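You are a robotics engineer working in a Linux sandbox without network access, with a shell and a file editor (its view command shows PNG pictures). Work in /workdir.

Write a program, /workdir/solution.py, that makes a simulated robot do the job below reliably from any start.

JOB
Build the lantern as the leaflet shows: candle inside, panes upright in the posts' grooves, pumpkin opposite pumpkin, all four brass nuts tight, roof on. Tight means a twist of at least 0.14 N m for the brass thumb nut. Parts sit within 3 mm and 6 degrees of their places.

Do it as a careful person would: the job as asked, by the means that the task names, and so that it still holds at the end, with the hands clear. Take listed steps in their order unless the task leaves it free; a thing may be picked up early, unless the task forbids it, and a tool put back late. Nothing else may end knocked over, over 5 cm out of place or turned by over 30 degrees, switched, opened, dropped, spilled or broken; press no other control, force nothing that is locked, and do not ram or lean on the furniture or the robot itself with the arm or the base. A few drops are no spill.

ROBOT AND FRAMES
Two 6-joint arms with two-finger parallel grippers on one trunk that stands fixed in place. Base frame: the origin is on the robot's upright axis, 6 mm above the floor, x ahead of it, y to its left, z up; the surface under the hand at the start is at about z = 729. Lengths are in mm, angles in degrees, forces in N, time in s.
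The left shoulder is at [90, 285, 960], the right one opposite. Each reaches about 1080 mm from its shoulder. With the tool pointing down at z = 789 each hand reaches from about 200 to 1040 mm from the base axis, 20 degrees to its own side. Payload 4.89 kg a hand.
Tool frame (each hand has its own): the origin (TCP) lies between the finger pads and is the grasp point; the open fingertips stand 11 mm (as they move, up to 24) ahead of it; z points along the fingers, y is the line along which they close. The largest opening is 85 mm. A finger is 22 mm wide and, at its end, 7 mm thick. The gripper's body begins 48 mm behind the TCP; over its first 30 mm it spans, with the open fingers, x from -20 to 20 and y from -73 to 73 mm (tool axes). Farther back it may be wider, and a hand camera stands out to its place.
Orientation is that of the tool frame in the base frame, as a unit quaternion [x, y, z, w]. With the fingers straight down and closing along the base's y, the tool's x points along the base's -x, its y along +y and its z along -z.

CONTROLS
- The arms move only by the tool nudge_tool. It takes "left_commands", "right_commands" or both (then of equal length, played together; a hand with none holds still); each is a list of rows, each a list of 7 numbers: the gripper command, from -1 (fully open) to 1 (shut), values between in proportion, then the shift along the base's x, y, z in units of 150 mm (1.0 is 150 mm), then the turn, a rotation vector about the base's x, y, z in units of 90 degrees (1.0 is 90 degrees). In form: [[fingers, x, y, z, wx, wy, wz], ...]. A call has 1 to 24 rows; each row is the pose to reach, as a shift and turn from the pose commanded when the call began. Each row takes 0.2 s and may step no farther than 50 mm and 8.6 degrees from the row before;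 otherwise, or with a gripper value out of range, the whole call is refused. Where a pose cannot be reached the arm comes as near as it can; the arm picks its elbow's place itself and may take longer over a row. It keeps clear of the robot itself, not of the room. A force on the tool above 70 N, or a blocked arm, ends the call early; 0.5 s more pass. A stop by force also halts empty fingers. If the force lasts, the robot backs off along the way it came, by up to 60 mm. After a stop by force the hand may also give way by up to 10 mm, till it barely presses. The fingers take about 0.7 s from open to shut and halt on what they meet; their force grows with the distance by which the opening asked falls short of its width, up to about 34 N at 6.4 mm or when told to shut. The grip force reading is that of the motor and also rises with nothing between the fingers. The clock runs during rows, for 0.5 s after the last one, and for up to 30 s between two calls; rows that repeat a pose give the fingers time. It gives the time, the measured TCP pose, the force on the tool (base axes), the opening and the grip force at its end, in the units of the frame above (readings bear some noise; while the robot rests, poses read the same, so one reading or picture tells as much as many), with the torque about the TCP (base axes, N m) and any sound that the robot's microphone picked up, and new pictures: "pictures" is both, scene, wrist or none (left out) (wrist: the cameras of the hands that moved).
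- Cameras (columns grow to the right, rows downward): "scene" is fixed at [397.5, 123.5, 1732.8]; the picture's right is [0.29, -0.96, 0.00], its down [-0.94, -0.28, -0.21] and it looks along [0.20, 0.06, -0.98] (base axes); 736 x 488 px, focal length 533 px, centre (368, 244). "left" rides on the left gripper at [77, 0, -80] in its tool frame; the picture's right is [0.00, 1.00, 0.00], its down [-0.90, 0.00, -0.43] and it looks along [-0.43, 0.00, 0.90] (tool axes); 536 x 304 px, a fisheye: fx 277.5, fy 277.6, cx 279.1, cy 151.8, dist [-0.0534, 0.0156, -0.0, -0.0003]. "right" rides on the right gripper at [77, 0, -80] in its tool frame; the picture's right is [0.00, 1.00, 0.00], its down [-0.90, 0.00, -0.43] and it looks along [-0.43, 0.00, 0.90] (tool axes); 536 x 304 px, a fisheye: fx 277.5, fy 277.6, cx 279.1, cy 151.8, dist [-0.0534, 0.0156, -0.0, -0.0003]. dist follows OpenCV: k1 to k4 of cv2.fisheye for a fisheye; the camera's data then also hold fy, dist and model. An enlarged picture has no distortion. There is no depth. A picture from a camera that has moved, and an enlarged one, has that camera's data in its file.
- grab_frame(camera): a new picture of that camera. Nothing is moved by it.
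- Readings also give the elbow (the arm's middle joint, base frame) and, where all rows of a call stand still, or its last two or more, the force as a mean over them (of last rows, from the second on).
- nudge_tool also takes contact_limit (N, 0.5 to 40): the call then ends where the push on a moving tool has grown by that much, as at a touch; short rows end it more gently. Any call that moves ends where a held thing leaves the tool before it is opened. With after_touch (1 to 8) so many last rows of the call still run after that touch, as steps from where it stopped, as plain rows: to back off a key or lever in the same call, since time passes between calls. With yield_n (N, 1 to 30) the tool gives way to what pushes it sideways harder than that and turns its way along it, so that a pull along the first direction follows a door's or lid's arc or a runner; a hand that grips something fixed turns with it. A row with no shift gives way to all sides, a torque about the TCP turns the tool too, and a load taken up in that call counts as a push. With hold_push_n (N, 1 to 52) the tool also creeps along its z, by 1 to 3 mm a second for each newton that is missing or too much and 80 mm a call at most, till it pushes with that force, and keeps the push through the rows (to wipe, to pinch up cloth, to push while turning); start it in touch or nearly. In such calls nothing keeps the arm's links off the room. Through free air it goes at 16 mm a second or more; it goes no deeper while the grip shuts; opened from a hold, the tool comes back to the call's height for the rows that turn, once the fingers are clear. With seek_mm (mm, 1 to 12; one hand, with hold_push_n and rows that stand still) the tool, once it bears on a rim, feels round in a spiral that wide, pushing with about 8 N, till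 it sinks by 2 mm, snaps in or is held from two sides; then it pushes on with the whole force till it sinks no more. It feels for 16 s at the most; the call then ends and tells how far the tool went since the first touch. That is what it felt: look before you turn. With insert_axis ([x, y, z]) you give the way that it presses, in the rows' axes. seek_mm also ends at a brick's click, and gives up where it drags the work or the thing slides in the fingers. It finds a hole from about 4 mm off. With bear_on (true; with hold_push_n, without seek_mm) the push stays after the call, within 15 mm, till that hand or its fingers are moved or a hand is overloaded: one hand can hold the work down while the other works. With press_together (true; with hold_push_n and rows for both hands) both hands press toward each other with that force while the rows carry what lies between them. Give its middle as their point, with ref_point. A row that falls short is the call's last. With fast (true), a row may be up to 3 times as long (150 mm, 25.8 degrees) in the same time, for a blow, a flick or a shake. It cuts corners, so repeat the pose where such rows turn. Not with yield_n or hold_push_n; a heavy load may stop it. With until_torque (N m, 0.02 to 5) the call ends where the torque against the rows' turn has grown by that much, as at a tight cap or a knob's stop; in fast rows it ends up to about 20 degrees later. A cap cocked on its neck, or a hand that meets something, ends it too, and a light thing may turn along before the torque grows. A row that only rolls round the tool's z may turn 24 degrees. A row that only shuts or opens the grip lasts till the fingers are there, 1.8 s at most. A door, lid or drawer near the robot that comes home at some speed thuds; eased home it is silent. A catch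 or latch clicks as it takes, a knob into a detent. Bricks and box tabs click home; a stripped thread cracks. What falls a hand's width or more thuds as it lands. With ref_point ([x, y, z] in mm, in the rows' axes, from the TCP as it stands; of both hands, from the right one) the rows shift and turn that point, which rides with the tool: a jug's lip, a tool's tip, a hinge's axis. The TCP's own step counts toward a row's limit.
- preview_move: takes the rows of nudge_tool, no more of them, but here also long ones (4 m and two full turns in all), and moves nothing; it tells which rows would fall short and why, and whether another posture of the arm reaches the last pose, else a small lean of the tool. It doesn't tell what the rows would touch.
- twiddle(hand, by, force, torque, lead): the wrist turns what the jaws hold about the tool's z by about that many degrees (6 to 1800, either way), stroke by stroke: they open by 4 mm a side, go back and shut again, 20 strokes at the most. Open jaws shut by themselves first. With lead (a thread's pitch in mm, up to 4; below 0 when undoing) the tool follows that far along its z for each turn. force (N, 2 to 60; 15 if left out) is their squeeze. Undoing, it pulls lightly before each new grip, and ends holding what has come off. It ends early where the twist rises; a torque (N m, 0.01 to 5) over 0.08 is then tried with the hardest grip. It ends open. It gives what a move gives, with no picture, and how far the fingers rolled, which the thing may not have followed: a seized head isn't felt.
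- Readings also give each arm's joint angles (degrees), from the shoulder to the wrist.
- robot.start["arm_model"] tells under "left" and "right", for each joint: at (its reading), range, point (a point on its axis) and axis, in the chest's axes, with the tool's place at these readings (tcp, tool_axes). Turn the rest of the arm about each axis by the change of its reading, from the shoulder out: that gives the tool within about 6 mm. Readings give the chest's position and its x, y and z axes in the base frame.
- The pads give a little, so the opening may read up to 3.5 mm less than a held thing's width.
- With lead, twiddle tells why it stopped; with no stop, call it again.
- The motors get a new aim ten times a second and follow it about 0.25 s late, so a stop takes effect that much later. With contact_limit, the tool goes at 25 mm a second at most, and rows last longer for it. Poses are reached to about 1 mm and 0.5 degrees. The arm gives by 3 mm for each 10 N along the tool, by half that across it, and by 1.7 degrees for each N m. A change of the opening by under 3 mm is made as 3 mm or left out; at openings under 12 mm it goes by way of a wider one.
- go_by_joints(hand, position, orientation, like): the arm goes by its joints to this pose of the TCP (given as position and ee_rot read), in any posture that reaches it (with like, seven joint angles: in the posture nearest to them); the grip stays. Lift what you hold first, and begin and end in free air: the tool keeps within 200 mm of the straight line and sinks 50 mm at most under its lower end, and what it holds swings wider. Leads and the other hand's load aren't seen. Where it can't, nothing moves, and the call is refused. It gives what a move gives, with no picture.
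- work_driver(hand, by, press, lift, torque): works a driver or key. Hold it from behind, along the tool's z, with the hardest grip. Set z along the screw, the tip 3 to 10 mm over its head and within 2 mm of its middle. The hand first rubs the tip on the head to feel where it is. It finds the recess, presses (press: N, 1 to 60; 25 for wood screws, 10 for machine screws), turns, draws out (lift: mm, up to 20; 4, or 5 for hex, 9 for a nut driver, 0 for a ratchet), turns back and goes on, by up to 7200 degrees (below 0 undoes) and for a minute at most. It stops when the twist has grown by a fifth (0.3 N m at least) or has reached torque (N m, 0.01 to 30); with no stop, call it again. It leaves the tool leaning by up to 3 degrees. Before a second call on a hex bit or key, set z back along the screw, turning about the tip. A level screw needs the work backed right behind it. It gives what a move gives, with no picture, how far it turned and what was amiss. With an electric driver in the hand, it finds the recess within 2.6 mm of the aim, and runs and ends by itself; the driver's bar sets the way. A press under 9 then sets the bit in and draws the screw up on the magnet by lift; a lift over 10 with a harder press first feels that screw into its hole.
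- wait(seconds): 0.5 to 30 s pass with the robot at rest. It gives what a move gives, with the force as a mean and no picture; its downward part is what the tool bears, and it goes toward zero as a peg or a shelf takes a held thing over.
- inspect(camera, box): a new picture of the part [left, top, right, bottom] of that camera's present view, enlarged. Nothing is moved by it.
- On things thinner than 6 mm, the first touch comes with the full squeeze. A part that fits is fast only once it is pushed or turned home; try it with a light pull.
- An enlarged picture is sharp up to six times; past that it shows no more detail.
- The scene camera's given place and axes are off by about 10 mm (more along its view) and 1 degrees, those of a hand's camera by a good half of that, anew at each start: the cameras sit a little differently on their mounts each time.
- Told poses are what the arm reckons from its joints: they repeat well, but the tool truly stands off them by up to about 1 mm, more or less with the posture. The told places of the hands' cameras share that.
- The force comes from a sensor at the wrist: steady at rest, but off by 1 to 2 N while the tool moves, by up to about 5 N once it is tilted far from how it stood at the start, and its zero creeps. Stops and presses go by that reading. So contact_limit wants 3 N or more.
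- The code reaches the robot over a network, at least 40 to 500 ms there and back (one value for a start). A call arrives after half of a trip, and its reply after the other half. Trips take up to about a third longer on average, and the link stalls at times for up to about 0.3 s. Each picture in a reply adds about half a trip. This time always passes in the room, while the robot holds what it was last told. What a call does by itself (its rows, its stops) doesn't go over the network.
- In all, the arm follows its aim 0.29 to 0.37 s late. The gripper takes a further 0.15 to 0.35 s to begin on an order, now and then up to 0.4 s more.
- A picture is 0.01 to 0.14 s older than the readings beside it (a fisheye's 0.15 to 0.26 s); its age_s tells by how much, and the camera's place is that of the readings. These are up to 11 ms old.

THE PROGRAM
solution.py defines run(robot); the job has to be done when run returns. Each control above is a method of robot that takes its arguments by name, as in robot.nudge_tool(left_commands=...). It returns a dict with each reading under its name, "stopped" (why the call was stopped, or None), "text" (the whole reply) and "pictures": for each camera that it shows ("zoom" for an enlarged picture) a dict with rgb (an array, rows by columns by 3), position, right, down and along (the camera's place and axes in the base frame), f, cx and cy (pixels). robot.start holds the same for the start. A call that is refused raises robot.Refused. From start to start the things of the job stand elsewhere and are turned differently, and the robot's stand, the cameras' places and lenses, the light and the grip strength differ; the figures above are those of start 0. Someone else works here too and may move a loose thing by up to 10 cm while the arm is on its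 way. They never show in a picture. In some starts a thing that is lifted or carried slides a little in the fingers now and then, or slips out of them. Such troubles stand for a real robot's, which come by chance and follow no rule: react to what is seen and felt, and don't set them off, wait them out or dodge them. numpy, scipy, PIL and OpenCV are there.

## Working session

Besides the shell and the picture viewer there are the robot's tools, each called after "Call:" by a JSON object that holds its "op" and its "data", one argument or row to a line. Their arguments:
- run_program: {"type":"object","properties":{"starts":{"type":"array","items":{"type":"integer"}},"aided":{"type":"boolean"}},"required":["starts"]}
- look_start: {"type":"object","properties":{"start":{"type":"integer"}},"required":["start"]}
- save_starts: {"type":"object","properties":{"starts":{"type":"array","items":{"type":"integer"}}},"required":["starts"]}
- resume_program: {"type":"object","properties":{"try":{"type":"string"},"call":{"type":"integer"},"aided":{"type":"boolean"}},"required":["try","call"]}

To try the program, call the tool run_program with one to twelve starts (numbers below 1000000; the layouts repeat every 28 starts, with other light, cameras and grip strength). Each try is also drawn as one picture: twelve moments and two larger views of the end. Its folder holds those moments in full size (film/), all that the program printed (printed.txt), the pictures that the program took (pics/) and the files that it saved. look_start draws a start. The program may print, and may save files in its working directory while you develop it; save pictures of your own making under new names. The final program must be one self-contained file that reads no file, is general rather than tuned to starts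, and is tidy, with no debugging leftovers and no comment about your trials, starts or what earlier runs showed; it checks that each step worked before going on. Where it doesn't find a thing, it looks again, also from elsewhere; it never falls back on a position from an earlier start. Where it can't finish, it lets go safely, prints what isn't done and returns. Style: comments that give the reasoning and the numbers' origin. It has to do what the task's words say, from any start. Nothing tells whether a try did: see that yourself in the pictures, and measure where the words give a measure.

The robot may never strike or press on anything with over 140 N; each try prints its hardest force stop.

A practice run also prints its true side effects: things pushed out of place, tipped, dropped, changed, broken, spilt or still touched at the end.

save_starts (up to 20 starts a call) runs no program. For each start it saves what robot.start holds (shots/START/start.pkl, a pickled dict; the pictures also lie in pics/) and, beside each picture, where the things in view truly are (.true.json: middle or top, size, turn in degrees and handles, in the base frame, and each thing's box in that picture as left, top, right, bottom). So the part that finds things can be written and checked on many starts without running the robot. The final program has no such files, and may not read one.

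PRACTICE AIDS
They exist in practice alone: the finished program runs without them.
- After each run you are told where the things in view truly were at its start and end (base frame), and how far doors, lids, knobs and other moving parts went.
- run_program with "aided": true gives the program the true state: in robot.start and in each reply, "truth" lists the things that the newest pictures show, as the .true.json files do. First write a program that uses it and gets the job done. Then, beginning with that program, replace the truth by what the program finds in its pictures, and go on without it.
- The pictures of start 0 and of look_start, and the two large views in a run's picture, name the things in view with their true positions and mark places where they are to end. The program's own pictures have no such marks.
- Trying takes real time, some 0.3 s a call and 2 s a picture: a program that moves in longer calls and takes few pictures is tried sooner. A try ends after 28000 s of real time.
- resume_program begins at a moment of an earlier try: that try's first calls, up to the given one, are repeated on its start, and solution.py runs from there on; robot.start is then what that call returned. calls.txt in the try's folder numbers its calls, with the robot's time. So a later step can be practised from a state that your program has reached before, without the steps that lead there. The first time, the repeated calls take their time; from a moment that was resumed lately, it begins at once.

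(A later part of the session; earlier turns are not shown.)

```bash
cd /workdir && cat src/00_head.py src/10_geometry.py src/20_view.py
```

```text
"""Builds the harvest lantern in the leaflet's order: candle, posts, pumpkin panes,
leaf panes, frame, nuts, roof.

Parts are found by colour in a sweep of wide pictures and then measured by fitting
their edges to enlarged ones. The fits have about 0.7 mm of play a side, so the
hand's camera is first calibrated on the lantern's base, and both the lantern and
the part in the fingers are measured anew before each part goes in. Lengths are in
mm, angles in degrees; poses are 4 x 4 matrices in the base frame.
"""
import contextlib
import functools
import itertools

import cv2
import numpy as np
from scipy import ndimage, optimize
from scipy.spatial import ConvexHull
from scipy.spatial.transform import Rotation


class Setback(Exception):
    """A step did not work; its text tells what was seen or felt."""


# ---------------------------------------------------------------- poses

inv = np.linalg.inv
norm = np.linalg.norm
UP = np.array([0.0, 0.0, 1.0])


def twist(motion):
    """The pose for a shift (first three numbers) and a rotation vector (last three)."""
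    result = np.eye(4)
    result[:3, :3] = Rotation.from_rotvec(motion[3:], degrees=True).as_matrix()
    result[:3, 3] = motion[:3]
    return result


def untwist(place):
    return np.r_[place[:3, 3], Rotation.from_matrix(place[:3, :3]).as_rotvec(degrees=True)]


def pose(x=0.0, y=0.0, z=0.0, yaw=0.0):
    return twist([x, y, z, 0, 0, yaw])


def turn(x=0.0, y=0.0, z=0.0):
    return twist([0, 0, 0, x, y, z])


def raised(place, height):
    return pose(z=height) @ place


def apply(place, points):
    return np.asarray(points) @ place[:3, :3].T + place[:3, 3]


def yaw_of(place):
    return np.degrees(np.arctan2(place[1, 0], place[0, 0]))


def tilt_of(place):
    return np.degrees(np.arccos(np.clip(place[2, 2], -1, 1)))


def tilted_like(model, place):
    """That place, with exactly the tilt of the model."""
    return pose(*place[:3, 3], yaw_of(place @ inv(model))) @ pose(*-model[:3, 3]) @ model


def wrap(angle, period=360.0):
    return (angle + period / 2) % period - period / 2


def best(options):
    """Of (score, ...) tuples, the one with the highest score."""
    return max(options, key=lambda option: option[0])


QUARTERS = [turn(z=90 * k) for k in range(4)]


# ---------------------------------------------------------------- shapes

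def rectangle(width, depth=None, middle=(0, 0)):
    half = np.array([width, width if depth is None else depth]) / 2
    return half * [[1, 1], [-1, 1], [-1, -1], [1, -1]] + middle


def polygon(radius, corners, middle=(0, 0)):
    angles = np.arange(corners) * 2 * np.pi / corners
    return radius * np.c_[np.cos(angles), np.sin(angles)] + middle


def at_height(outline, z):
    return np.c_[outline, np.full(len(outline), float(z))]


class Solid:
    """A convex body; it hides edges from a camera and stands in the hand's way."""

    def __init__(self, corners):
        hull = ConvexHull(corners)
        self.corners = hull.points[hull.vertices]
        self.triangles = hull.points[hull.simplices]
        self.planes = np.unique(hull.equations.round(5), axis=0)

    def heights(self, points):
        """For each face, how far the points lie outside it."""
        return (np.inner(self.planes[:, :3], points).T + self.planes[:, 3]).T

    def distance(self, points):
        return self.heights(points).max(axis=0)

    def hides(self, points, eye):
        # The body is shrunk by 0.1 mm, so that it does not hide its own near edges.
        start, end = self.heights(points) + 0.1, self.heights([eye]) + 0.1
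        crossing = start / np.where(start == end, 1e-9, start - end)
        enters = np.where(start > 0, np.where(end > 0, 2.0, crossing), 0.0).max(axis=0)
        leaves = np.where((start <= 0) & (end > 0), crossing, 1.0).min(axis=0)
        return enters < leaves

    def skin(self, spacing):
        """Points all over the surface, about that far apart."""
        points = []
        for triangle in self.triangles:
            n = int(norm(triangle - np.roll(triangle, 1, axis=0), axis=1).max() / spacing) + 1
            shares = [(i, j, n - i - j) for i in range(n + 1) for j in range(n + 1 - i)]
            points.append(np.array(shares) @ triangle / n)
        points = np.vstack(points)
        _, keep = np.unique((points / spacing).round(), axis=0, return_index=True)
        return np.vstack([self.corners, points[keep]])


class Shape:
    """A part's bodies and visible edges. Its origin is the middle of its foot.

    period is the least turn about its upright axis that leaves it looking the same
    (0 for a round part), spacing the distance between the points of an edge, and
    fewest their least number.
    """

    def __init__(self, name, colour=None, period=360, spacing=4.0, fewest=1):
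        self.name, self.colour, self.period, self.spacing, self.fewest = name, colour, period, spacing, fewest
        self.solids, self.cylinders = [], []
        self.points, self.tangents = np.zeros((0, 3)), np.zeros((0, 3))

    def add_edge(self, points, tangents):
        self.points = np.vstack([self.points, points])
        self.tangents = np.vstack([self.tangents, tangents])

    def line(self, start, end):
        length = norm(end - start)
        count = max(self.fewest, round(length / self.spacing))
        shares = 0.08 + 0.84 * (np.arange(count)[:, None] + 0.5) / count  # corners blur
        self.add_edge(start + shares * (end - start), np.tile((end - start) / length, (count, 1)))

    def loop(self, outline, z):
        corners = at_height(outline, z)
        for start, end in zip(corners, np.roll(corners, -1, axis=0)):
            self.line(start, end)

    def circle(self, radius, z, middle=(0, 0)):
        spokes = polygon(1.0, max(12, round(2 * np.pi * radius / self.spacing)))
        self.add_edge(at_height(radius * spokes + middle, z), at_height(spokes[:, ::-1] * [-1, 1], 0))

    def body(self, *levels):
        self.solids.append(Solid(np.vstack([at_height(*level) for level in levels])))

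    def faceted(self, *levels, solid=True):
        """A body with flat faces between outlines, each given as (outline, height)."""
        for level in levels:
            self.loop(*level)
        for lower, upper in zip(levels, levels[1:]):
            for start, end in zip(at_height(*lower), at_height(*upper)):
                self.line(start, end)
        if solid:
            self.body(*levels)

    def cylinder(self, radius, foot, top, middle=(0, 0)):
        self.cylinders.append((np.array(middle, float), radius, foot, top))
        self.body((polygon(radius, 16, middle), foot), (polygon(radius, 16, middle), top))

    def include(self, shape, seat):
        """Adds another shape that stands upright on that seat."""
        if shape is not NUT:  # a nut's edges lie wherever its thread has left them
            self.add_edge(apply(seat, shape.points[::2]), shape.tangents[::2] @ seat[:3, :3].T)
        self.solids += [Solid(apply(seat, solid.corners)) for solid in shape.solids]
        self.cylinders += [(apply(seat, [*middle, 0])[:2], radius, foot + seat[2, 3], top + seat[2, 3])
                           for middle, radius, foot, top in shape.cylinders]

    def edges(self, eye):
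        """Edge points and their directions; a cylinder's outline depends on the eye."""
        points, tangents = [self.points], [self.tangents]
        for middle, radius, foot, top in self.cylinders:
            toward = eye[:2] - middle
            if norm(toward) < 1.5 * radius:
                continue
            heights = np.linspace(foot, top, max(4, round((top - foot) / self.spacing)) + 2)[1:-1]
            for side in (-1, 1):
                angle = np.arctan2(toward[1], toward[0]) + side * np.arccos(radius / norm(toward))
                limb = middle + radius * np.array([np.cos(angle), np.sin(angle)])
                points.append(np.c_[np.tile(limb, (len(heights), 1)), heights])
                tangents.append(np.tile(UP, (len(heights), 1)))
        return np.vstack(points), np.vstack(tangents)

    def corners(self):
        return np.vstack([solid.corners for solid in self.solids])

    def skin(self):
        return np.vstack([solid.skin(5.0) for solid in self.solids])

    def middle(self):
        return UP * self.corners[:, 2].max() / 2


# The kit's sizes, triangulated from enlarged pictures of its parts.
RODS = rectangle(80.0)
DECK = 18.0          # top of the base's board
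RING_TOP = 24.0      # rim of the candle's ring
SHANK_TOP, ROD_TOP = 110.0, 124.0  # between them lies the thread
SOCKET_FLOOR = 14.8  # the posts stand in square sockets, 21.6 wide
POST_HEIGHT = 89.7
PANE_WIDTH, PANE_THICKNESS, PANE_HEIGHT = 68.5, 4.0, 86.0
FRAME_WIDTH, FRAME_WINDOW, FRAME_HEIGHT = 110.0, 51.0, 10.0
POST_TOP = SOCKET_FLOOR + POST_HEIGHT
FRAME_TOP = POST_TOP + FRAME_HEIGHT
SPIGOT = 6.0         # the roof's plug, which goes into the frame's window
RACK_FLOOR, RACK_TOP = 6.0, 21.5


def base_shape():
    shape = Shape("base", "walnut", 90, 5.0)
    shape.faceted((rectangle(115.8), 2.0), (rectangle(115.8), DECK - 0.3))
    for rod in RODS:
        shape.loop(rectangle(21.7, middle=rod), DECK)
        shape.cylinder(2.35, DECK, ROD_TOP, rod)
    shape.circle(19.7, RING_TOP)
    shape.circle(23.0, RING_TOP)
    return shape


def candle_shape():
    shape = Shape("candle", "cream", 0, 2.5)
    shape.cylinder(19.0, 0.0, 43.0)
    shape.circle(19.0, 0.0)
    shape.circle(17.6, 45.0)
    shape.cylinder(3.9, 49.5, 52.0)  # the flame's belly
    shape.body((polygon(2.0, 8), 45.0), (polygon(3.8, 8), 51.0), (polygon(0.5, 8), 61.0))
    shape.middle = 22.5 * UP  # of the wax
    return shape


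def post_shape():
    """The grooves, 5.4 wide and 5 deep, open toward its x and y."""
    shape = Shape("post", "pine", 360, 1.6)
    outline = np.array([[10, -10], [10, -2.7], [5, -2.7], [5, 2.7], [10, 2.7], [10, 10],
                        [2.7, 10], [2.7, 5], [-2.7, 5], [-2.7, 10], [-10, 10], [-10, -10]])
    for z in (0.0, POST_HEIGHT):
        shape.loop(outline, z)
        shape.circle(3.2, z)
    shape.spacing = 8.0
    for foot, top in zip(at_height(outline, 0.0), at_height(outline, POST_HEIGHT)):
        shape.line(foot, top)
    shape.body((outline, 0.0), (outline, POST_HEIGHT))
    return shape


def pane_shape(name, colour):
    # The hand's camera sees it edge-on, where only the short edges tell its place.
    shape = Shape(name, colour, 180, 7.0, fewest=10)
    outline = rectangle(PANE_WIDTH, PANE_THICKNESS)
    shape.faceted((outline, 0.0), (outline, PANE_HEIGHT))
    return shape


def rack_shape():
    shape = Shape("rack", "pine", 180, 5.0)
    shape.faceted((rectangle(90, 170), 0.0), (rectangle(90, 170), RACK_TOP))
    return shape


def frame_shape():
    shape = Shape("frame", "walnut", 90, 4.0)
    for width in (FRAME_WIDTH, FRAME_WINDOW):
        shape.faceted((rectangle(width), 0.0), (rectangle(width), FRAME_HEIGHT), solid=False)
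    bar = rectangle(FRAME_WIDTH, (FRAME_WIDTH - FRAME_WINDOW) / 2, (0, (FRAME_WIDTH + FRAME_WINDOW) / 4))
    for outline in (bar, -bar, bar[:, ::-1], -bar[:, ::-1]):
        shape.body((outline, 0.0), (outline, FRAME_HEIGHT))
    for rod in RODS:
        shape.circle(3.2, FRAME_HEIGHT, rod)
    return shape


def nut_shape():
    """Eight-sided, 18.5 across the flats, which face its x and y."""
    shape = Shape("nut", "brass", 45, 1.5)
    octagon = polygon(1.0, 16)[1::2]
    shape.faceted(*[(radius * octagon, z) for radius, z in ((7.5, 0), (10, 4), (10, 14), (6, 19))])
    shape.circle(2.6, 0.0)
    return shape


def roof_shape():
    shape = Shape("roof", "black", 90, 3.0)
    shape.faceted((rectangle(49.7), 0.0), (rectangle(49.7), SPIGOT))
    shape.faceted((rectangle(60), SPIGOT), (rectangle(60), 9.0), (rectangle(18), 22.0))
    shape.cylinder(8.5, 29.0, 38.0)
    shape.circle(6.0, 41.0)
    shape.body((polygon(5.0, 8), 22.0), (polygon(5.9, 8), 41.0))
    return shape


def tip_shape():
    """What a rod shows over the frame."""
    shape = Shape("rod's tip", spacing=0.8)
    shape.cylinder(2.5, 0.0, 10.0)
    shape.circle(2.5, 0.0)
    shape.circle(2.5, 10.0)
    return shape


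def leaflet_shape():
    """Level sections through the pictures in its two lower rows; it leans back along its x."""
    shape = Shape("leaflet")
    for x, z, size, columns in ((25, 37, 64, (-100, 100)), (73, 101, 46, (-150, -50, 50, 150))):
        for outline in (rectangle(size, middle=(x, y)) for y in columns):
            shape.body((outline, z - 5), (outline, z + 5))
    return shape


def corner_shape():
    """The leaflet's A3 board, with 6 mm to spare, and the walls behind it and at its left."""
    shape = Shape("corner")
    shape.body((rectangle(196, 432, (90, 0)), 0.0), (rectangle(12, 432, (182, 0)), 248.0))
    for wall in (rectangle(400, 3000, (370, 0)), rectangle(3000, 400, (0, 740))):
        shape.body((wall, -500.0), (wall, 1500.0))
    return shape


BASE, CANDLE, POST, RACK = base_shape(), candle_shape(), post_shape(), rack_shape()
PUMPKIN, LEAF = pane_shape("pumpkin pane", "orange"), pane_shape("leaf pane", "green")
FRAME, NUT, ROOF = frame_shape(), nut_shape(), roof_shape()
TIP, LEAFLET, CORNER = tip_shape(), leaflet_shape(), corner_shape()
PANES = (PUMPKIN, LEAF)


def fingertip(opening):
    """How far the tips stand ahead of the TCP: 11 open, 24 shut, on links of 57 mm."""
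    return np.sqrt(57.15 ** 2 - (opening / 2 - 5.5) ** 2) - 32.5


@functools.lru_cache(maxsize=None)
def gripper_shape(opening):
    """The hand in its tool frame, as measured in pictures from the other hand."""
    shape = Shape("hand")
    tip, inner = fingertip(opening), opening / 2

    def slab(half_width, profile):
        shape.solids.append(Solid([(x, y, z) for x in (-half_width, half_width) for y, z in profile]))

    for side in (-1, 1):
        slab(11, rectangle(7.5, 37.5, (side * (inner + 3.75), tip - 18.75)))  # pad
        slab(8, rectangle(6, 32, (side * (inner + 10.5), tip - 22)))          # its back
        linkage = [(inner, tip - 37), (inner + 14, tip - 34), (inner + 31, tip - 43),
                   (max(inner + 31, 64), -70), (62, -90), (6, -72)]
        slab(18, np.array(linkage) * [side, 1])
    shape.body((rectangle(40, 50), -48), (rectangle(40, 80), -75), (rectangle(40, 80), -92))
    shape.body((polygon(40, 12), -90), (polygon(40, 12), -200))
    shape.body((rectangle(46, 44, (82, 0)), -72), (rectangle(72, 44, (69, 0)), -115))   # camera, with a margin
    shape.body((rectangle(26, 40, (-42, 0)), -76), (rectangle(26, 40, (-42, 0)), -115))  # its plug
    return shape


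class Thing:
    """A shape at a place."""

    def __init__(self, shape, place):
        self.shape, self.place = shape, place

    @property
    def middle(self):
        return apply(self.place, self.shape.middle)

    @property
    def corners(self):
        return apply(self.place, self.shape.corners)

    @property
    def skin(self):
        return apply(self.place, self.shape.skin)

    @property
    def upright(self):
        return tilt_of(self.place) < 3

    def distance(self, points):
        local = apply(inv(self.place), points)
        return np.min([solid.distance(local) for solid in self.shape.solids], axis=0)

    def overlaps(self, other):
        return norm((self.middle - other.middle)[:2]) < 15 or self.distance(other.skin).min() < -6

    def covers(self, other):
        """Whether the other thing is over this one's board."""
        return self.distance([*other.middle[:2], self.place[2, 3] + 10]) < 4

    def hides(self, points, eye):
        to_local = inv(self.place)
        points, eye = apply(to_local, points), apply(to_local, eye)
        hidden = np.zeros(len(points), bool)
        for solid in self.shape.solids:
            if solid.distance(eye) > 15:  # nearer than that is only the camera's own housing
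                hidden |= solid.hides(points, eye)
        return hidden


# ---------------------------------------------------------------- pictures

# Ranges of hue, saturation and brightness, with the grey table taken as white.
COLOURS = {
    "walnut": ((8, 30), (0.15, 0.62), (0.2, 1.0)),
    "pine": ((29, 43), (0.22, 0.68), (0.35, 2.0)),
    "orange": ((10, 30), (0.6, 1.0), (0.3, 2.0)),
    "green": ((62, 110), (0.36, 0.9), (0.15, 1.1)),
    "brass": ((38, 54), (0.5, 1.0), (0.35, 2.0)),
    "cream": ((28, 65), (0.065, 0.28), (0.7, 2.0)),
    "amber": ((25, 52), (0.3, 1.0), (0.3, 2.0)),
    "vivid": ((8, 110), (0.24, 1.0), (0.15, 2.0)),
    "grey": ((0, 360), (0.0, 0.12), (0.55, 1.3)),
    "black": ((0, 360), (0.0, 0.22), (0.05, 0.58)),
}
EDGE_DIRECTIONS = 12


def fisheye_pixels(lens, local):
    """OpenCV's fisheye model, for points in the camera's frame."""
    off_axis = np.maximum(np.hypot(local[..., 0], local[..., 1]), 1e-9)
    angle = np.minimum(np.arctan2(off_axis, local[..., 2]), 1.6)
    bent = angle * (1 + sum(k * angle ** (2 * i + 2) for i, k in enumerate(lens["dist"])))
    return local[..., :2] * (bent / off_axis)[..., None] * [lens["f"], lens["fy"]] + [lens["cx"], lens["cy"]]


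def told_camera(picture):
    place = np.eye(4)
    place[:3, :3] = Rotation.from_matrix(np.c_[picture["right"], picture["down"], picture["along"]]).as_matrix()
    place[:3, 3] = picture["position"]
    return place


def sample(image, pixels):
    pixels = np.asarray(pixels, np.float32)
    return cv2.remap(image, pixels[..., 0], pixels[..., 1], cv2.INTER_LINEAR, borderMode=cv2.BORDER_REPLICATE)


class View:
    """One picture of a hand's camera, wide or enlarged."""

    def __init__(self, picture, hand):
        self.picture, self.hand = picture, hand
        self.told = told_camera(picture)
        self.opening, self.load, self.grip = round(hand.width), hand.load, hand.grip

    @property
    def camera(self):
        return self.told @ self.hand.mount_error

    @property
    def tool(self):
        return self.told @ inv(self.hand.mount)

    @property
    def gripper(self):
        return Thing(gripper_shape(self.opening), self.tool)

    @property
    def held(self):
        return [Thing(self.load, self.tool @ self.grip)] if self.load else []

    def pixels(self, points, camera=None):
        local = apply(inv(self.camera if camera is None else camera), points)
        if "dist" in self.picture:
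            return fisheye_pixels(self.picture, local)
        centre = [self.picture["cx"], self.picture["cy"]]
        return local[..., :2] / np.maximum(local[..., 2:], 1.0) * self.picture["f"] + centre

    def inside(self, pixels, margin=4):
        rows, columns = self.picture["rgb"].shape[:2]
        return np.all((pixels >= margin) & (pixels < [columns - margin, rows - margin]), axis=-1)

    def scale(self, point):
        """Pixels per mm at that point."""
        return self.picture["f"] / norm(point - self.camera[:3, 3])

    def hsv(self):
        """Colours relative to the table's grey, which takes out the camera's cast and gain."""
        rgb = self.picture["rgb"].astype(np.float32)
        some = rgb[::4, ::4].reshape(-1, 3)
        red, green, blue = some.T
        grey = ((some.min(axis=1) > 90) & (np.ptp(some, axis=1) < 0.27 * some.max(axis=1))
                & (2 * green - red - blue < 0.12 * green))  # not the green table next door
        white = np.median(some[grey], axis=0) if grey.any() else some.mean(axis=0)
        return cv2.cvtColor(cv2.GaussianBlur(rgb / white, (0, 0), 0.8), cv2.COLOR_RGB2HSV)

    def surroundings(self):
        """The usual brightness round each pixel, over about 20 degrees of the view."""
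        levels = (100 * self.hsv[..., 2]).clip(0, 255).astype(np.uint8)
        return cv2.medianBlur(levels, min(int(self.picture["f"] / 6), 127) * 2 + 1) / 100

    def coloured(self, colour):
        if colour == "print":
            return (self.hsv[..., 2] < 0.86 * self.surroundings).astype(np.float32)
        low, high = np.transpose(COLOURS[colour])
        mask = np.all((self.hsv >= low) & (self.hsv <= high), axis=2)
        if colour == "cream":  # in bright light it loses its hue, but outshines the table round it
            mask |= (self.hsv[..., 1] < 0.2) & (self.hsv[..., 2] > 1.1 * np.maximum(self.surroundings, 1.0))
        return mask.astype(np.float32)

    def covered_by(self, things):
        """1 within the outlines of these things, else 0."""
        mask = np.zeros(self.picture["rgb"].shape[:2], np.float32)
        for thing in things:
            for solid in thing.shape.solids[:7 if thing.shape.name == "hand" else None]:  # the rest is behind the camera
                outline = self.pixels(apply(thing.place, solid.corners)).clip(-2000, 2000)
                cv2.fillConvexPoly(mask, cv2.convexHull(outline.astype(np.int32)), 1.0)
        return mask

    def unblocked(self):
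        """1 where the picture shows the room, 0 on the fingers, their load and the black border."""
        mask = (1 - self.covered_by([self.gripper, *self.held])) * (self.picture["rgb"].max(axis=2) > 6)
        return cv2.erode(mask, np.ones((15, 15)))

    def lab(self):
        lab = cv2.cvtColor(self.picture["rgb"].astype(np.float32) / 255, cv2.COLOR_RGB2Lab)
        return cv2.GaussianBlur(lab, (0, 0), 0.9)

    def grain(self):
        """The slope that noise alone gives; most of any picture is plain surface."""
        return max(0.12, float(np.median(norm(self.lab[::3, 2:] - self.lab[::3, :-2], axis=2))) / 2)

    def edge_maps(self):
        """For each direction, from 0 to 1, how clearly an edge runs across it."""
        down, right = np.gradient(self.lab, axis=(0, 1))
        xx, xy, yy = (cv2.blur((a * b).sum(axis=2), (3, 3))
                      for a, b in ((right, right), (right, down), (down, down)))
        slope = np.sqrt(np.maximum(xx + yy, 1e-9))
        clear = np.maximum(slope - 2 * self.grain, 0)
        clear /= clear + 1.5
        maps = []
        for angle in np.arange(EDGE_DIRECTIONS) * 2 * np.pi / EDGE_DIRECTIONS:
            agreement = ((xx - yy) * np.cos(angle) + 2 * xy * np.sin(angle)) / slope ** 2
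            maps.append((clear * np.maximum(agreement, 0) ** 3).astype(np.float32))
        return maps

    def visible_edges(self, thing, blockers=()):
        """The thing's edge points and tangents (in its own frame) that this picture shows."""
        eye = self.camera[:3, 3]
        points, tangents = thing.shape.edges(apply(inv(thing.place), eye))
        placed = apply(thing.place, points)
        shown = self.inside(self.pixels(placed))
        for blocker in (thing, self.gripper, *blockers):
            shown &= ~blocker.hides(placed, eye)
        return points[shown], tangents[shown]

    def outline(self, place, points, tangents):
        """Pixels of edge points, and the edges' normals there."""
        pixels = self.pixels(apply(place, points))
        along = self.pixels(apply(place, points + 0.1 * tangents)) - pixels
        return pixels, along[:, ::-1] * [-1, 1] / (norm(along, axis=1, keepdims=True) + 1e-9)

    def nearest_edges(self, pixels, normals, reach):
        """Offsets along the normals to the likeliest edge within reach, and trust from 0 to 1."""
        offsets = np.arange(-reach - 2, reach + 3)
        across = pixels[:, None] + offsets[:, None] * normals[:, None]
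        along = (normals[:, ::-1] * [-1, 1])[:, None]
        profile = sum(sample(self.lab, across + shift * along) for shift in (-2, 0, 2)) / 3
        slope = norm(profile[:, 2:] - profile[:, :-2], axis=2) / 2
        before, at, after = slope[:, :-2], slope[:, 1:-1], slope[:, 2:]
        peaks = at * ((at >= before) & (at > after))
        peak = (np.sqrt(peaks) * np.exp(-0.7 * (offsets[2:-2] / reach) ** 2)).argmax(axis=1)
        index = np.arange(len(pixels)), peak
        bend = np.minimum(before[index] - 2 * at[index] + after[index], -1e-6)
        found = peak - reach + np.clip(0.5 * (before[index] - after[index]) / bend, -0.5, 0.5)
        return found, np.clip((peaks[index] - 2 * self.grain) / 1.5, 0, 1)
```

```bash
cd /workdir && cat src/25_fit.py src/30_arm.py
```

```text
# ---------------------------------------------------------------- measuring

# How far a thing may be from where it is expected: x, y, z, then turns about them.
ON_TABLE = (8, 8, 0.2, 0.05, 0.05, 10)
ASKEW = (5, 5, 5, 8, 8, 8)
# A held part, in the pads' axes: as it was gripped, once it has slid, and once it has been knocked.
AS_GRIPPED = (1.5, 0.05, 0.3, 0.3, 1, 0.02)
SLID = (0.05, 3, 0.3, 0.3, 1, 0.02)
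KNOCKED = (3, 3, 0.3, 0.3, 1, 5)
MOUNT_DOUBT = (6, 6, 10, 0.6, 0.6, 0.6)  # a hand's camera on its mount


def fit(views, thing, doubt, blockers=(), frame=None):
    """Moves a thing till its edges lie on those in the pictures.

    doubt holds the standard deviations of its place, in the axes of frame (else upright
    axes at its middle). Gives the share of the edges that were met, and the new place.
    """
    sights = [(view, *view.visible_edges(thing, blockers)) for view in views]
    sights = [sight for sight in sights if len(sight[1]) >= 10]
    if not sights:
        return 0.0, thing.place
    frame = pose(*thing.middle) if frame is None else frame
    in_frame, stiffness, state = inv(frame) @ thing.place, np.power(doubt, -2.0), np.zeros(6)

    def place(at):
        return frame @ twist(at) @ in_frame

    def measure(reach, view, points, tangents):
        pixels, normals = view.outline(place(state), points, tangents)
        nudged = np.array([view.pixels(apply(place(state + 0.01 * step), points)) for step in np.eye(6)])
        return (*view.nearest_edges(pixels, normals, reach), ((nudged - pixels) * normals).sum(axis=2).T / 0.01)

    for reach in (7, 5, 3, 3):  # pixels
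        offsets, trust, slopes = map(np.concatenate, zip(*(measure(reach, *sight) for sight in sights)))
        change = np.zeros(6)
        for tolerance in np.geomspace(reach / 2, reach / 6, 6):
            # Neighbouring points share their errors, hence the weight of only a half each.
            weights = 0.5 * trust / (1 + ((offsets - slopes @ change) / tolerance) ** 2)
            change = np.linalg.solve(slopes.T * weights @ slopes + np.diag(stiffness),
                                     slopes.T * weights @ offsets - state * stiffness)
        state += change
    met = (trust > 0.1) * np.exp(-((offsets - slopes @ change) / 1.5) ** 2)
    return float(met.mean()), place(state)


def search(view, thing, span, turns, blockers=(), frame=None, count=5):
    """Likely places of a thing that may have slid by span along the x and y of frame
    (else of the table) and turned about its z by one of turns. Best first."""
    frame = pose(*thing.middle) if frame is None else frame
    scale = view.scale(thing.middle)
    step = max(4 / scale, span / 16)
    blur = np.ones((int(step * scale) // 2 * 2 + 1,) * 2)  # no edge may fall between two steps
    maps = np.array([cv2.blur(cv2.dilate(layer, blur), (3, 3)) for layer in view.edge_maps])
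    maps[:, [0, -1]] = maps[:, :, [0, -1]] = 0
    line = np.arange(-round(span / step), round(span / step) + 1) * step
    shifts = np.array(list(itertools.product(line, line, [0.0])))
    found = []
    for angle in turns:
        place = frame @ turn(z=angle) @ inv(frame) @ thing.place
        points, tangents = view.visible_edges(Thing(thing.shape, place), blockers)
        if len(points) < 10:
            continue
        pixels, normals = view.outline(place, points, tangents)
        direction = np.round(np.arctan2(normals[:, 1], normals[:, 0]) / np.pi * EDGE_DIRECTIONS).astype(int)
        drift = [view.pixels(apply(place, points) + frame[:3, axis]) - pixels for axis in (0, 1)]
        moved = (pixels + 0.5 + np.tensordot(shifts[:, :2], drift, 1)).astype(int)
        moved = moved.clip(0, np.array(maps.shape[:0:-1]) - 1)
        scores = maps[direction % EDGE_DIRECTIONS, moved[..., 1], moved[..., 0]].mean(axis=1)
        found.append((scores.max(), pose(*frame[:3, :3] @ shifts[scores.argmax()]) @ place))
    places = []
    for _, place in sorted(found, key=lambda entry: -entry[0]):
        if all(abs(apply(place - other, thing.shape.corners)).max() > 2.5 for other in places):
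            places.append(place)
    return places[:count]


def search_askew(views, thing, blockers, tries=4):
    """Places near the thing's, in any attitude, where its outline covers its colour in all views."""
    shape, gains = thing.shape, []
    for view in views:
        paint = ndimage.binary_fill_holes(view.coloured(shape.colour))
        alike = view.covered_by(other for other in blockers if other.shape.colour == shape.colour)
        hidden = view.covered_by(other for other in blockers if other.shape is not RACK)
        gain = np.where(paint, 1 - alike, 0.7 * hidden - 1) / view.scale(thing.middle) ** 2
        gains.append(cv2.GaussianBlur(gain.astype(np.float32), (0, 0), view.scale(thing.middle)))
    faces = np.concatenate([solid.triangles for solid in shape.solids]) - shape.middle
    shares = (np.array([(i, j, 5 - i - j) for i in range(6) for j in range(6 - i)]) + 1 / 3) / 6

    def loss(states):
        turns = Rotation.from_rotvec(states[3:].T, degrees=True).as_matrix()
        placed = np.einsum("nij,fcj->nfci", turns, faces) + (thing.middle + states[:3].T)[:, None, None]
        total = 0.0
        for view, gain in zip(views, gains):
            corners = view.pixels(placed)
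            areas = abs(np.linalg.det(corners[:, :, 1:] - corners[:, :, :1]))
            gained = sample(gain, (shares @ corners).reshape(len(placed), -1, 2))
            total -= (areas * gained.reshape(*areas.shape, -1).mean(axis=2)).sum(axis=1)
        return total

    bounds = [(-45, 45)] * 3 + [(-180, 180)] * 3
    results = [optimize.differential_evolution(loss, bounds, maxiter=150, popsize=25, recombination=0.9, seed=seed,
                                               polish=False, updating="deferred", vectorized=True) for seed in range(tries)]
    return [pose(*thing.middle) @ twist(result.x) @ pose(*-shape.middle) for result in results]


def recognise(view, thing, span, turns, doubt, blockers=(), frame=None):
    """The best fit among the likely places of a thing."""
    places = [thing.place, *search(view, thing, span, turns, blockers, frame)]
    for _ in range(2):  # once more from the best place, where other edges may show
        quality, place = best(fit([view], Thing(thing.shape, place), doubt, blockers, frame) for place in places)
        places = [place]
    return quality, place


def pad_axes(tool):
    """Axes between the pads: x level, y as nearly downward as it can be, z the line of closing."""
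    across = np.cross(tool[:3, 1], UP) / norm(tool[:2, 1])
    axes = tool @ pose(z=12)
    axes[:3, :3] = np.c_[across, np.cross(tool[:3, 1], across), tool[:3, 1]]
    return axes


def fit_load(view, shifts, doubt, blockers=()):
    """The best fit of the held part, from each of these shifts between the pads."""
    (part,), pads = view.held, pad_axes(view.tool)
    starts = (Thing(part.shape, pads @ pose(*shift) @ inv(pads) @ part.place) for shift in shifts)
    return best(fit([view], start, doubt, blockers, pads) for start in starts)


def fit_slide(view, blockers=()):
    return fit_load(view, [(0, slide) for slide in np.arange(-3, 28, 1.5)], SLID, blockers)


def match_grooves(view, place):
    """Turns a post's place so that its grooves lie where its nearer end shows two notches."""
    end = POST_HEIGHT * (apply(inv(place), view.camera[:3, 3])[2] > 0)
    within = [(6.2, 0), (6.2, 1.2), (6.2, -1.2), (7, 1.5), (8.6, 1.5), (7, -1.5), (8.6, -1.5)]
    beside = [(4.1, 0), (4.1, 1.2), (4.1, -1.2), (7, 4.0), (8.6, 4.0), (7, -4.0), (8.6, -4.0)]
    pairs = np.array([at_height(within, end), at_height(beside, end)])
    colours = np.array([sample(view.lab, view.pixels(apply(place @ quarter, pairs))) for quarter in QUARTERS])
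    contrast = norm(colours[:, 0] - colours[:, 1], axis=2).mean(axis=1)
    return place @ QUARTERS[np.minimum(contrast, np.roll(contrast, -1)).argmax()]


def match_motif(views, pane):
    """Turns a pane's place so that its picture is the right way up: the pumpkin is broad below
    the pane's middle, the leaf above it. If neither is to be seen, the higher end is the top."""
    view = max(views, key=lambda view: abs(apply(inv(pane.place), view.camera[:3, 3])[1]))
    spots = np.array([[(x, 0, 25.5 if pane.shape is PUMPKIN else 55.0) for x in (-8, -6, 6, 8)]])
    places = [pane.place, pane.place @ pose(z=PANE_HEIGHT) @ turn(y=180)]
    paint = view.coloured(pane.shape.colour)
    return min(places, key=lambda place: sample(paint, view.pixels(apply(place, spots))).mean() - 0.4 * place[2, 2])


def solve_mount(views, places, thing):
    """The camera's error on its mount and the place of a thing of known tilt, such that the
    places that the views gave for that thing, each by itself, agree."""
    points = thing.shape.corners[::max(1, len(thing.shape.corners) // 16)]
    seen = [view.pixels(apply(place, points)) for view, place in zip(views, places)]

    def moved(change):
        return pose(*thing.middle) @ pose(*change) @ pose(*-thing.middle) @ thing.place

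    def misfit(state):
        placed = apply(moved(state[6:]), points)
        offsets = [(view.pixels(placed, view.told @ twist(state[:6])) - pixels) / view.scale(placed[0])
                   for view, pixels in zip(views, seen)]
        return np.r_[np.ravel(offsets) / 0.5, state[:6] / MOUNT_DOUBT]

    state = optimize.least_squares(misfit, np.zeros(10), loss="soft_l1").x
    return twist(state[:6]), moved(state[6:])


def all_turns(shape, period=None):
    """Turns in steps that move the shape's rim by about 1 mm."""
    period = shape.period if period is None else period
    step = np.clip(np.degrees(1.2 / norm(shape.corners[:, :2], axis=1).max()), 1.5, 5)
    return np.arange(-period / 2, period / 2, step) if period else [0.0]


def colour_share(views, thing, blockers=()):
    """How much of the thing's visible surface has the colour that it should have."""
    points, painted, seen = thing.skin, 0.0, 1
    for view in views:
        pixels = view.pixels(thing.middle + 0.93 * (points - thing.middle))
        shown = view.inside(pixels)
        for blocker in (thing, view.gripper, *blockers):
            shown &= ~blocker.hides(points, view.camera[:3, 3])
        painted += sample(view.coloured(thing.shape.colour), pixels[None])[0, shown].sum()
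        seen += shown.sum()
    return painted / seen


class TableMap:
    """What several wide pictures agree on, as maps of the table seen from above."""

    CELL = 4.0

    def __init__(self, views, table):
        self.views, self.table, self.layers = views, table, {}
        eyes = np.array([view.camera[:2, 3] for view in views])
        self.corner = eyes.min(axis=0) - [200, 450]  # as far as the fisheye sees well
        size = ((eyes.max(axis=0) + 450 - self.corner) / self.CELL).astype(int)
        self.grid = self.corner + self.CELL * np.moveaxis(np.indices(size), 0, -1)

    def agreement(self, images, height):
        """The weighted mean of one image per view, on a level at that height."""
        points = np.dstack([self.grid, np.full(self.grid.shape[:2], self.table + height)])
        votes, total = 0.0, 0.02
        for view, image in zip(self.views, images):
            pixels = view.pixels(points)
            nearness = (300 / norm(points - view.camera[:3, 3], axis=2)).clip(0, 1) ** 3
            weight = nearness * view.inside(pixels) * sample(view.unblocked, pixels)
            votes, total = votes + weight * sample(image, pixels), total + weight
        return (votes / total).astype(np.float32)

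    def layer(self, colour, height):
        if (colour, height) not in self.layers:
            self.layers[colour, height] = self.agreement([view.coloured(colour) for view in self.views], height)
        return self.layers[colour, height]

    def match(self, thing, colour, height):
        """For each cell, how well that colour fills the thing's section at that height, and only that."""
        half = int(norm(thing.corners[:, :2], axis=1).max() / self.CELL) + 6
        cells = self.CELL * (np.moveaxis(np.indices((2 * half + 1,) * 2), 0, -1) - half)
        within = thing.distance(np.dstack([cells, np.full(cells.shape[:2], height)])) < 0.5
        outside = ndimage.distance_transform_edt(~within) * self.CELL
        around = (outside > 7) & (outside < 18)
        return cv2.filter2D(self.layer(colour, height), -1, within / within.sum() - around / around.sum())

    def candidates(self, shape, rest, sections, yaws):
        """Where the shape, resting that way, explains the (colour, height) sections: (score, place)."""
        scores = [np.mean([self.match(Thing(shape, pose(yaw=yaw) @ rest), *section) for section in sections], axis=0)
                  for yaw in yaws]
        top, which = np.max(scores, axis=0), np.argmax(scores, axis=0)
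        peaks = np.argwhere((top == ndimage.maximum_filter(top, 13)) & (top > 0.15))
        return [(float(top[i, j]), pose(*self.grid[i, j], self.table, yaws[which[i, j]]) @ rest) for i, j in peaks]

    def bare_spots(self):
        """Points of the table, 20 mm apart, each with its distance from what is not bare table."""
        room = ndimage.distance_transform_edt(self.layer("grey", 0) > 0.5) * self.CELL
        return zip(self.grid[::5, ::5].reshape(-1, 2), room[::5, ::5].ravel())


# ---------------------------------------------------------------- arms

FINGERS_DOWN = turn(y=180)
WIDE_OPEN = 85.0
TOUCH = 4.0  # N; the force reads up to 2 N off while the arm moves
ROW_MM, ROW_DEGREES, ROLL_DEGREES, MAX_ROWS = 45.0, 7.4, 22.6, 24  # just within nudge_tool's limits


def tool_pose(position, yaw, lean=(0, 0, 0)):
    """Fingers down, turned by yaw (0: camera toward the robot), then leant over."""
    return twist([*position, *lean]) @ pose(yaw=yaw) @ FINGERS_DOWN


class Hand:
    """One arm with its gripper and camera."""

    # Link lengths as robot.start["arm_model"] gives them: upper arm, forearm, sideways
    # offset of the wrist, first to second wrist joint, wrist to TCP.
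    UPPER, FORE, OFFSET, WRIST, TOOL = 425.0, 392.0, 134.0, 100.0, 242.0
    GIRTH = 62.0  # how far a wrist joint's housing reaches from its centre

    def __init__(self, robot, side, corner):
        self.robot, self.side, self.corner = robot, side, corner
        self.reading = start = robot.start
        first_joint = np.array(start["arm_model"][side]["point"][0])
        self.shoulder = start["chest position"] + first_joint @ np.array(start["chest axes"])
        self.home = self.aim = self.tool
        self.opening = min(self.width, WIDE_OPEN)
        self.lens = start["pictures"][side]
        self.first_mount = inv(self.tool) @ told_camera(self.lens)
        self.mount_samples = [np.zeros(6)]
        self.mount = self.first_mount  # the camera in the tool frame, as told
        self.mount_error = np.eye(4)   # where it truly sits, seen from there
        self.calibrated = False
        self.load = None               # the shape in the fingers
        self.grip = None               # its place in the tool frame
        self.grasp = None              # how it was meant to be held
        self.source = None             # where it was picked up

    # -- readings

    @property
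    def tool(self):
        place = pose(*self.reading[self.side + "_position"])
        place[:3, :3] = Rotation.from_quat(self.reading[self.side + "_ee_rot"]).as_matrix()
        return place

    @property
    def width(self):
        return self.reading[self.side + "_width"]

    @property
    def force(self):
        return np.array(self.reading.get(self.side + "_mean force", self.reading[self.side + "_ft_force"]))

    @property
    def torque(self):
        return np.array(self.reading[self.side + "_ft_torque"])

    # -- reach

    def heading(self, wrist):
        """Direction of the arm's plane, which passes beside the wrist."""
        x, y = (wrist - self.shoulder)[:2]
        aside = np.arcsin(min(1.0, self.OFFSET / np.hypot(x, y)))
        return np.degrees(np.arctan2(y, x) + np.sign(self.shoulder[1]) * aside)

    def posture(self, place):
        """The centres of the elbow and of the three wrist joints, and the roll joint's angle."""
        along = place[:3, 2]
        third = place[:3, 3] - self.TOOL * along
        across = pose(yaw=self.heading(third))[:3, 1]
        axis = np.cross(along, across)
        axis /= max(norm(axis), 1e-6)
        second = third - self.WRIST * axis
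        offset = np.sign(self.shoulder[1]) * self.OFFSET * across
        span = second + offset - self.shoulder
        cosine = (self.UPPER ** 2 + span @ span - self.FORE ** 2) / (2 * self.UPPER * norm(span))
        upper_arm = Rotation.from_rotvec(-np.arccos(min(cosine, 1)) * across).apply(self.UPPER * span / norm(span))
        roll = np.arctan2(np.cross(axis, place[:3, 0]) @ along, -axis @ place[:3, 0])
        return np.array([self.shoulder - offset + upper_arm, second + offset, second, third]), np.degrees(roll)

    def reaches(self, place, spare=0.0, opening=WIDE_OPEN):
        """The elbow must stay bent and the roll under its 175 degrees. Hand and wrist keep off the
        trunk, leaflet and walls, and the elbow out of the room behind, which no camera sees."""
        (elbow, *wrist), roll = self.posture(place)
        body = Thing(gripper_shape(round(opening)), place)
        return (norm(wrist[0] - self.shoulder) < self.UPPER + self.FORE - 8 - spare and abs(roll) < 165
                and min(place[0, 3], wrist[2][0]) > 290 and elbow[0] > -140
                and self.corner.distance(wrist).min() > self.GIRTH + spare
                and self.corner.distance(body.skin[::2]).min() > spare)

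    def clearance(self, place, opening, points):
        """The least distance between these points and the hand or wrist at that place."""
        wrist = self.posture(place)[0][1:]
        near = points[norm(points - apply(place, -70 * UP), axis=1) < 150]
        return min(Thing(gripper_shape(round(opening)), place).distance(near).min(initial=np.inf),
                   norm(points[::8, None] - wrist, axis=2).min(initial=np.inf) - self.GIRTH)

    def nearest_station(self, place):
        """That pose, drawn toward the middle of the arm's range till it is in reach."""
        middle = self.shoulder[:2] * [1, 0.6] + [480, 0]
        for share in np.arange(0, 1, 0.02):
            station = pose(*share * (middle - place[:2, 3])) @ place
            if self.reaches(station, spare=20):
                break
        return station

    def coordinates(self, place):
        """Position, yaw and lean, with the yaw counted the way that the roll joint can go."""
        axis = np.cross(-UP, place[:3, 2])
        lean = axis / max(norm(axis), 1e-9) * np.degrees(np.arctan2(norm(axis), -place[2, 2]))
        yaw = yaw_of(turn(*-lean) @ place @ inv(FINGERS_DOWN))
        heading = self.heading(place[:3, 3] - self.TOOL * place[:3, 2])
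        return np.r_[place[:3, 3], heading + wrap(yaw - heading), lean]

    # -- moving

    def path(self, start, end, step=ROW_MM, step_degrees=ROW_DEGREES):
        first, last = self.coordinates(start), self.coordinates(end)
        change = last - first
        rows = int(np.ceil(max(norm(change[:3]) / step, norm(change[3:]) / step_degrees) - 1e-6))
        stations = (first + change * row / rows for row in range(1, rows + 1))
        return [tool_pose(at[:3], at[3], at[4:]) for at in stations]

    def play(self, places, **options):
        """Runs through these poses, one a row. Gives the reason if it was stopped."""
        for first in range(0, len(places), MAX_ROWS):
            start, batch = self.aim, places[first:first + MAX_ROWS]
            fingers = 1 - 2 * self.opening / WIDE_OPEN
            rows, previous = [], np.zeros(3)
            for place in batch:
                turned = untwist(place @ inv(start))[3:]
                if norm(turned - previous) > 180:  # past half a turn, keep counting the same way round
                    turned *= 1 - 360 / norm(turned)
                rows.append(np.r_[fingers, (place - start)[:3, 3] / 150, turned / 90].tolist())
                previous = turned
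            try:
                self.reading = self.robot.nudge_tool(**{self.side + "_commands": rows}, **options)
            except self.robot.Refused as refusal:
                raise Setback(f"a move was refused: {refusal}") from None
            self.aim = batch[-1]
            off = untwist(inv(self.aim) @ self.tool)
            if self.reading["stopped"] or norm(off[:3]) > 8 or norm(off[3:]) > 4:
                self.aim = self.halted_on([start, *batch])
                return self.reading["stopped"] or "the arm fell short"
        return None

    def halted_on(self, places):
        """After a stop, the robot aims at that point of the rows' line which the tool has got to."""
        line, here = np.array([self.coordinates(place) for place in places]), self.coordinates(self.tool)
        steps = np.diff(line, axis=0)
        shares = ((here - line[:-1]) * steps).sum(axis=1) / ((steps ** 2).sum(axis=1) + 1e-9)
        at = min(line[:-1] + shares.clip(0, 1)[:, None] * steps, key=lambda point: norm(point - here))
        return tool_pose(at[:3], at[3], at[4:]) if norm(at - here) < 2 else self.tool

    def go(self, *places, step=ROW_MM, step_degrees=ROW_DEGREES, rest=0):
        """Moves through free air; rest rows at the end let the arm come to a stand."""
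        rows = []
        for start, end in zip((self.aim, *places), places):
            rows += self.path(start, end, step, step_degrees)
        stopped = self.play(rows + rest * [places[-1]])
        if stopped:
            raise Setback(f"the {self.side} hand did not arrive: {stopped}")

    def feel(self, place):
        """Moves slowly; tells whether it touched something on the way."""
        return bool(self.play(self.path(self.aim, place, step=10), contact_limit=TOUCH))

    def settle(self, target, point, tolerance=0.35):
        """Brings a point of the tool onto its aim.

        The arm lands up to 1 mm and half a degree off, but reads where it is. It leaves out or
        overdoes moves as small as that, so each correction goes by a short detour.
        """
        self.go(target, step=15, rest=1)
        for _ in range(3):
            askew = norm(untwist(inv(target) @ self.tool)[3:]) > tolerance
            miss = apply(self.tool - target, np.zeros(3) if askew else point)
            if norm(miss[:2]) < tolerance and not askew:
                break
            self.aim = pose(*0.7 * miss) @ self.aim
            self.go(raised(target, 1.5) @ turn(x=1.2 * askew, z=1.2 * askew), target, rest=1)

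    def set_fingers(self, opening):
        self.opening = opening
        self.play(3 * [self.aim])  # the gripper may begin up to 0.75 s late

    # -- looking

    def view(self, picture):
        # Both readings are rounded; their mean relation is good to a few hundredths.
        self.mount_samples.append(untwist(inv(self.tool @ self.first_mount) @ told_camera(picture)))
        self.mount = self.first_mount @ twist(np.median(self.mount_samples, axis=0))
        return View(picture, self)

    def wide_view(self):
        return self.view(self.robot.grab_frame(camera=self.side)["pictures"][self.side])

    def close_view(self, points, margin=8.0):
        """An enlarged picture of these points, with a margin in mm round them."""
        local = apply(inv(self.tool @ self.mount @ self.mount_error), points)
        pixels = fisheye_pixels(self.lens, local)
        scale = self.lens["f"] / norm(local, axis=1).mean()
        # At least 80 mm across: any closer, the bevels on the edges show as edges of their own.
        extra = max(margin * scale, (80 * scale - np.ptp(pixels, axis=0).max()) / 2)
        size = np.array(self.lens["rgb"].shape[1::-1])
        low = np.clip(pixels.min(axis=0) - extra, 0, size - 40)
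        high = np.clip(pixels.max(axis=0) + extra, low + 40, size)
        box = [int(side) for side in (*low, *high)]
        return self.view(self.robot.inspect(camera=self.side, box=box)["pictures"]["zoom"])
```

```bash
cd /workdir && cat src/35_kit.py; wc -l src/*
```

```text
# ---------------------------------------------------------------- the kit

# The leaflet's steps, each with its parts' seats on the base.
STEPS = {
    CANDLE: [pose(z=DECK)],
    POST: [quarter @ pose(*RODS[2], SOCKET_FLOOR) for quarter in QUARTERS],
    PUMPKIN: [quarter @ pose(0, RODS[2, 1], DECK) for quarter in QUARTERS[0::2]],
    LEAF: [quarter @ pose(0, RODS[2, 1], DECK) for quarter in QUARTERS[1::2]],
    FRAME: [pose(z=POST_TOP)],
    NUT: [quarter @ pose(*RODS[2], FRAME_TOP) for quarter in QUARTERS],
    ROOF: [pose(z=FRAME_TOP - SPIGOT)],
}

# The heights over its seat at which a part meets an edge on its way in.
CATCHES = {
    CANDLE: [RING_TOP - DECK],
    POST: [edge - SOCKET_FLOOR for edge in (ROD_TOP, SHANK_TOP, DECK)],
    **{pane: [POST_TOP - DECK] for pane in PANES},
    FRAME: [ROD_TOP - POST_TOP],
    NUT: [ROD_TOP - FRAME_TOP],
    ROOF: [SPIGOT],
}

PITCH = 0.8         # M5
THREAD_START = 4.8  # a nut drops over the rod's tip and meets the thread this far over its seat
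TIGHT = 0.14        # N m, as the job asks


def tipped(shape, tilt, spin=0):
    """The shape turned by spin and then tipped toward x, touching the table, its middle over the origin."""
    place = turn(y=tilt) @ turn(z=spin)
    return pose(*-apply(place, shape.middle)[:2], -apply(place, shape.corners)[:, 2].min()) @ place


NUT_FACETS = [*itertools.product((58, 88, 128, 145), (0, 22.5)), (180, 0)]  # tilt and spin

# The ways in which a thing can rest: as it is laid out, and once it has fallen. Those that
# wide pictures can tell apart come with the colours of their sections at some heights.
RESTS = {
    BASE: [(pose(), [("walnut", 15)])],
    RACK: [(pose(), [("pine", 18), ("vivid", 18)])],
    CANDLE: [(pose(), [("cream", 36), ("amber", 51)]), (tipped(CANDLE, 90), [("cream", 28)])],
    POST: [(pose(), [("pine", 45), ("pine", 80)]), (tipped(POST, 90), [("pine", 14)]), (tipped(POST, 90, 180), [])],
    **{pane: [(pose(z=RACK_FLOOR), [(pane.colour, 82)]), (tipped(pane, 90, 90), [(pane.colour, 3)]), (pose(), [])]
       for pane in PANES},
    FRAME: [(pose(), [("walnut", 7)])],
    NUT: [(pose(), [("brass", 10)])] + [(tipped(NUT, *way), []) for way in NUT_FACETS],
    ROOF: [(pose(), [("black", 7.5)])],
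}


class Grasp:
    """A place of the tool in a part's frame.

    With the part in that attitude, the pads close on a point of it and reach depth below that;
    the hand faces yaw and leans about the line along which they close.
    """

    def __init__(self, attitude, width, point, depth, yaw, lean):
        self.width, self.opening = width, width + 11.0
        dip = 11.0 * abs(np.sin(np.radians(lean)))  # of a leaning pad's lower corner
        tips = pose(*apply(attitude, point) + (dip - depth) * UP, yaw) @ turn(y=180 + lean)
        self.place = inv(attitude) @ tips @ pose(z=-fingertip(width))
        self.straight = lean == 0 and tilt_of(attitude) == 0
        self.risk = 2.0 * (depth < 5)


def standing_grasps(width, points, depths, yaws):
    return [Grasp(pose(), width, *way) for way in itertools.product(points, depths, yaws, (0, -15, 15, -30, 30))]


BAR = (FRAME_WIDTH + FRAME_WINDOW) / 4
GRASPS = {
    CANDLE: standing_grasps(38.0, [(0, 0, 25)], [9], range(0, 360, 15)),
    POST: standing_grasps(20.0, [(0, 0, 74)], [16], range(0, 360, 90)),
    **{pane: standing_grasps(PANE_THICKNESS, [(0, 0, 74)], [18, 3], (0, 180)) for pane in PANES},
    # The frame is wider than the jaws open, so one finger goes into its window.
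    FRAME: (standing_grasps(29.5, [(0, -BAR, 10), (0, BAR, 10)], [8.2], (0, 180))
            + standing_grasps(29.5, [(-BAR, 0, 10), (BAR, 0, 10)], [8.2], (90, 270))),
    NUT: standing_grasps(19.6, [(0, 0, 9.5)], [6], range(0, 360, 45)),
    ROOF: standing_grasps(17.0, [(0, 0, 33.5)], [9], range(0, 360, 15)),
}


class Fallen:
    """How a part that has fallen over is gripped across its axis and stood up.

    sides are the spins that bring two faces between the pads, stations the places on its axis,
    stands the tilts at which it may be let go. One grip turns it by a right angle at the most,
    but a squat part tips onto its foot by itself.
    """

    def __init__(self, width, sides, stations, depths, stands):
        self.width, self.sides, self.depths, self.stands = width, sides, depths, stands
        self.points = [station * UP for station in stations]

    def spin(self, thing):
        return min(self.sides, key=lambda spin: (thing.place @ turn(z=-spin))[2, 0])

    def grasps(self, thing):
        attitude = turn(y=tilt_of(thing.place)) @ turn(z=self.spin(thing))
        ways = itertools.product(self.points, self.depths, (0, 180), (0, -20, 20, -35, 35, 45, -45, 54, -54))
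        return [Grasp(attitude, self.width, *way) for way in ways]


FALLEN = {
    CANDLE: Fallen(38.0, range(0, 360, 2), [25], [13], (0, 12)),
    POST: Fallen(20.0, range(0, 360, 90), [29, 61], [8.5], (0, 180)),  # it is the same either way up
    **{pane: Fallen(PANE_WIDTH, (90, 270), [55], [12, 1.7], (0,)) for pane in PANES},  # by its edges
    NUT: Fallen(19.6, range(0, 360, 2), [9.3], [8, 6], (0, 18)),
    ROOF: Fallen(60.0, range(0, 360, 90), [7.5], [6], (0, 35)),
}


def equivalents(shape, place):
    return [place @ turn(z=angle) for angle in range(0, 360, shape.period or 15)]


def fit_rests(view, thing, table, span, doubt, blockers):
    """A part's fits, as (quality, place), for those ways of resting that suit the height of its hint."""
    shape, fits = thing.shape, []
    rests = [Thing(shape, pose(*thing.middle[:2], table) @ rest) for rest, _ in RESTS[shape]]
    misfits = np.array([abs(rest.middle[2] - thing.middle[2]) for rest in rests])
    for rest in itertools.compress(rests, misfits < misfits.min() + 4.5):
        quality, place = recognise(view, rest, span, all_turns(shape, None if rest.upright else 360), doubt, blockers)
        fits.append((quality, tilted_like(rest.place, place)))
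    return fits


def fit_anyhow(views, thing, table, blockers):
    """The best fit of a part that may as well lean on something as rest on the table."""
    rested = [place for view in views for _, place in fit_rests(view, thing, table, 14, ON_TABLE, blockers)]
    fits = []
    for places, doubt, bonus in ((rested, ON_TABLE, 0.06), (rested + search_askew(views, thing, blockers), ASKEW, 0)):
        for place in places:
            for _ in range(3):
                quality, place = fit(views, Thing(thing.shape, place), doubt, blockers)
            if colour_share(views, Thing(thing.shape, place), blockers) > 0.35:
                fits.append((quality + bonus, place))
    return best([(0.0, thing.place), *fits])


   24 src/00_head.py
  398 src/10_geometry.py
  175 src/20_view.py
  245 src/25_fit.py
  213 src/30_arm.py
  142 src/35_kit.py
  679 src/40_job.py
 1876 total
```

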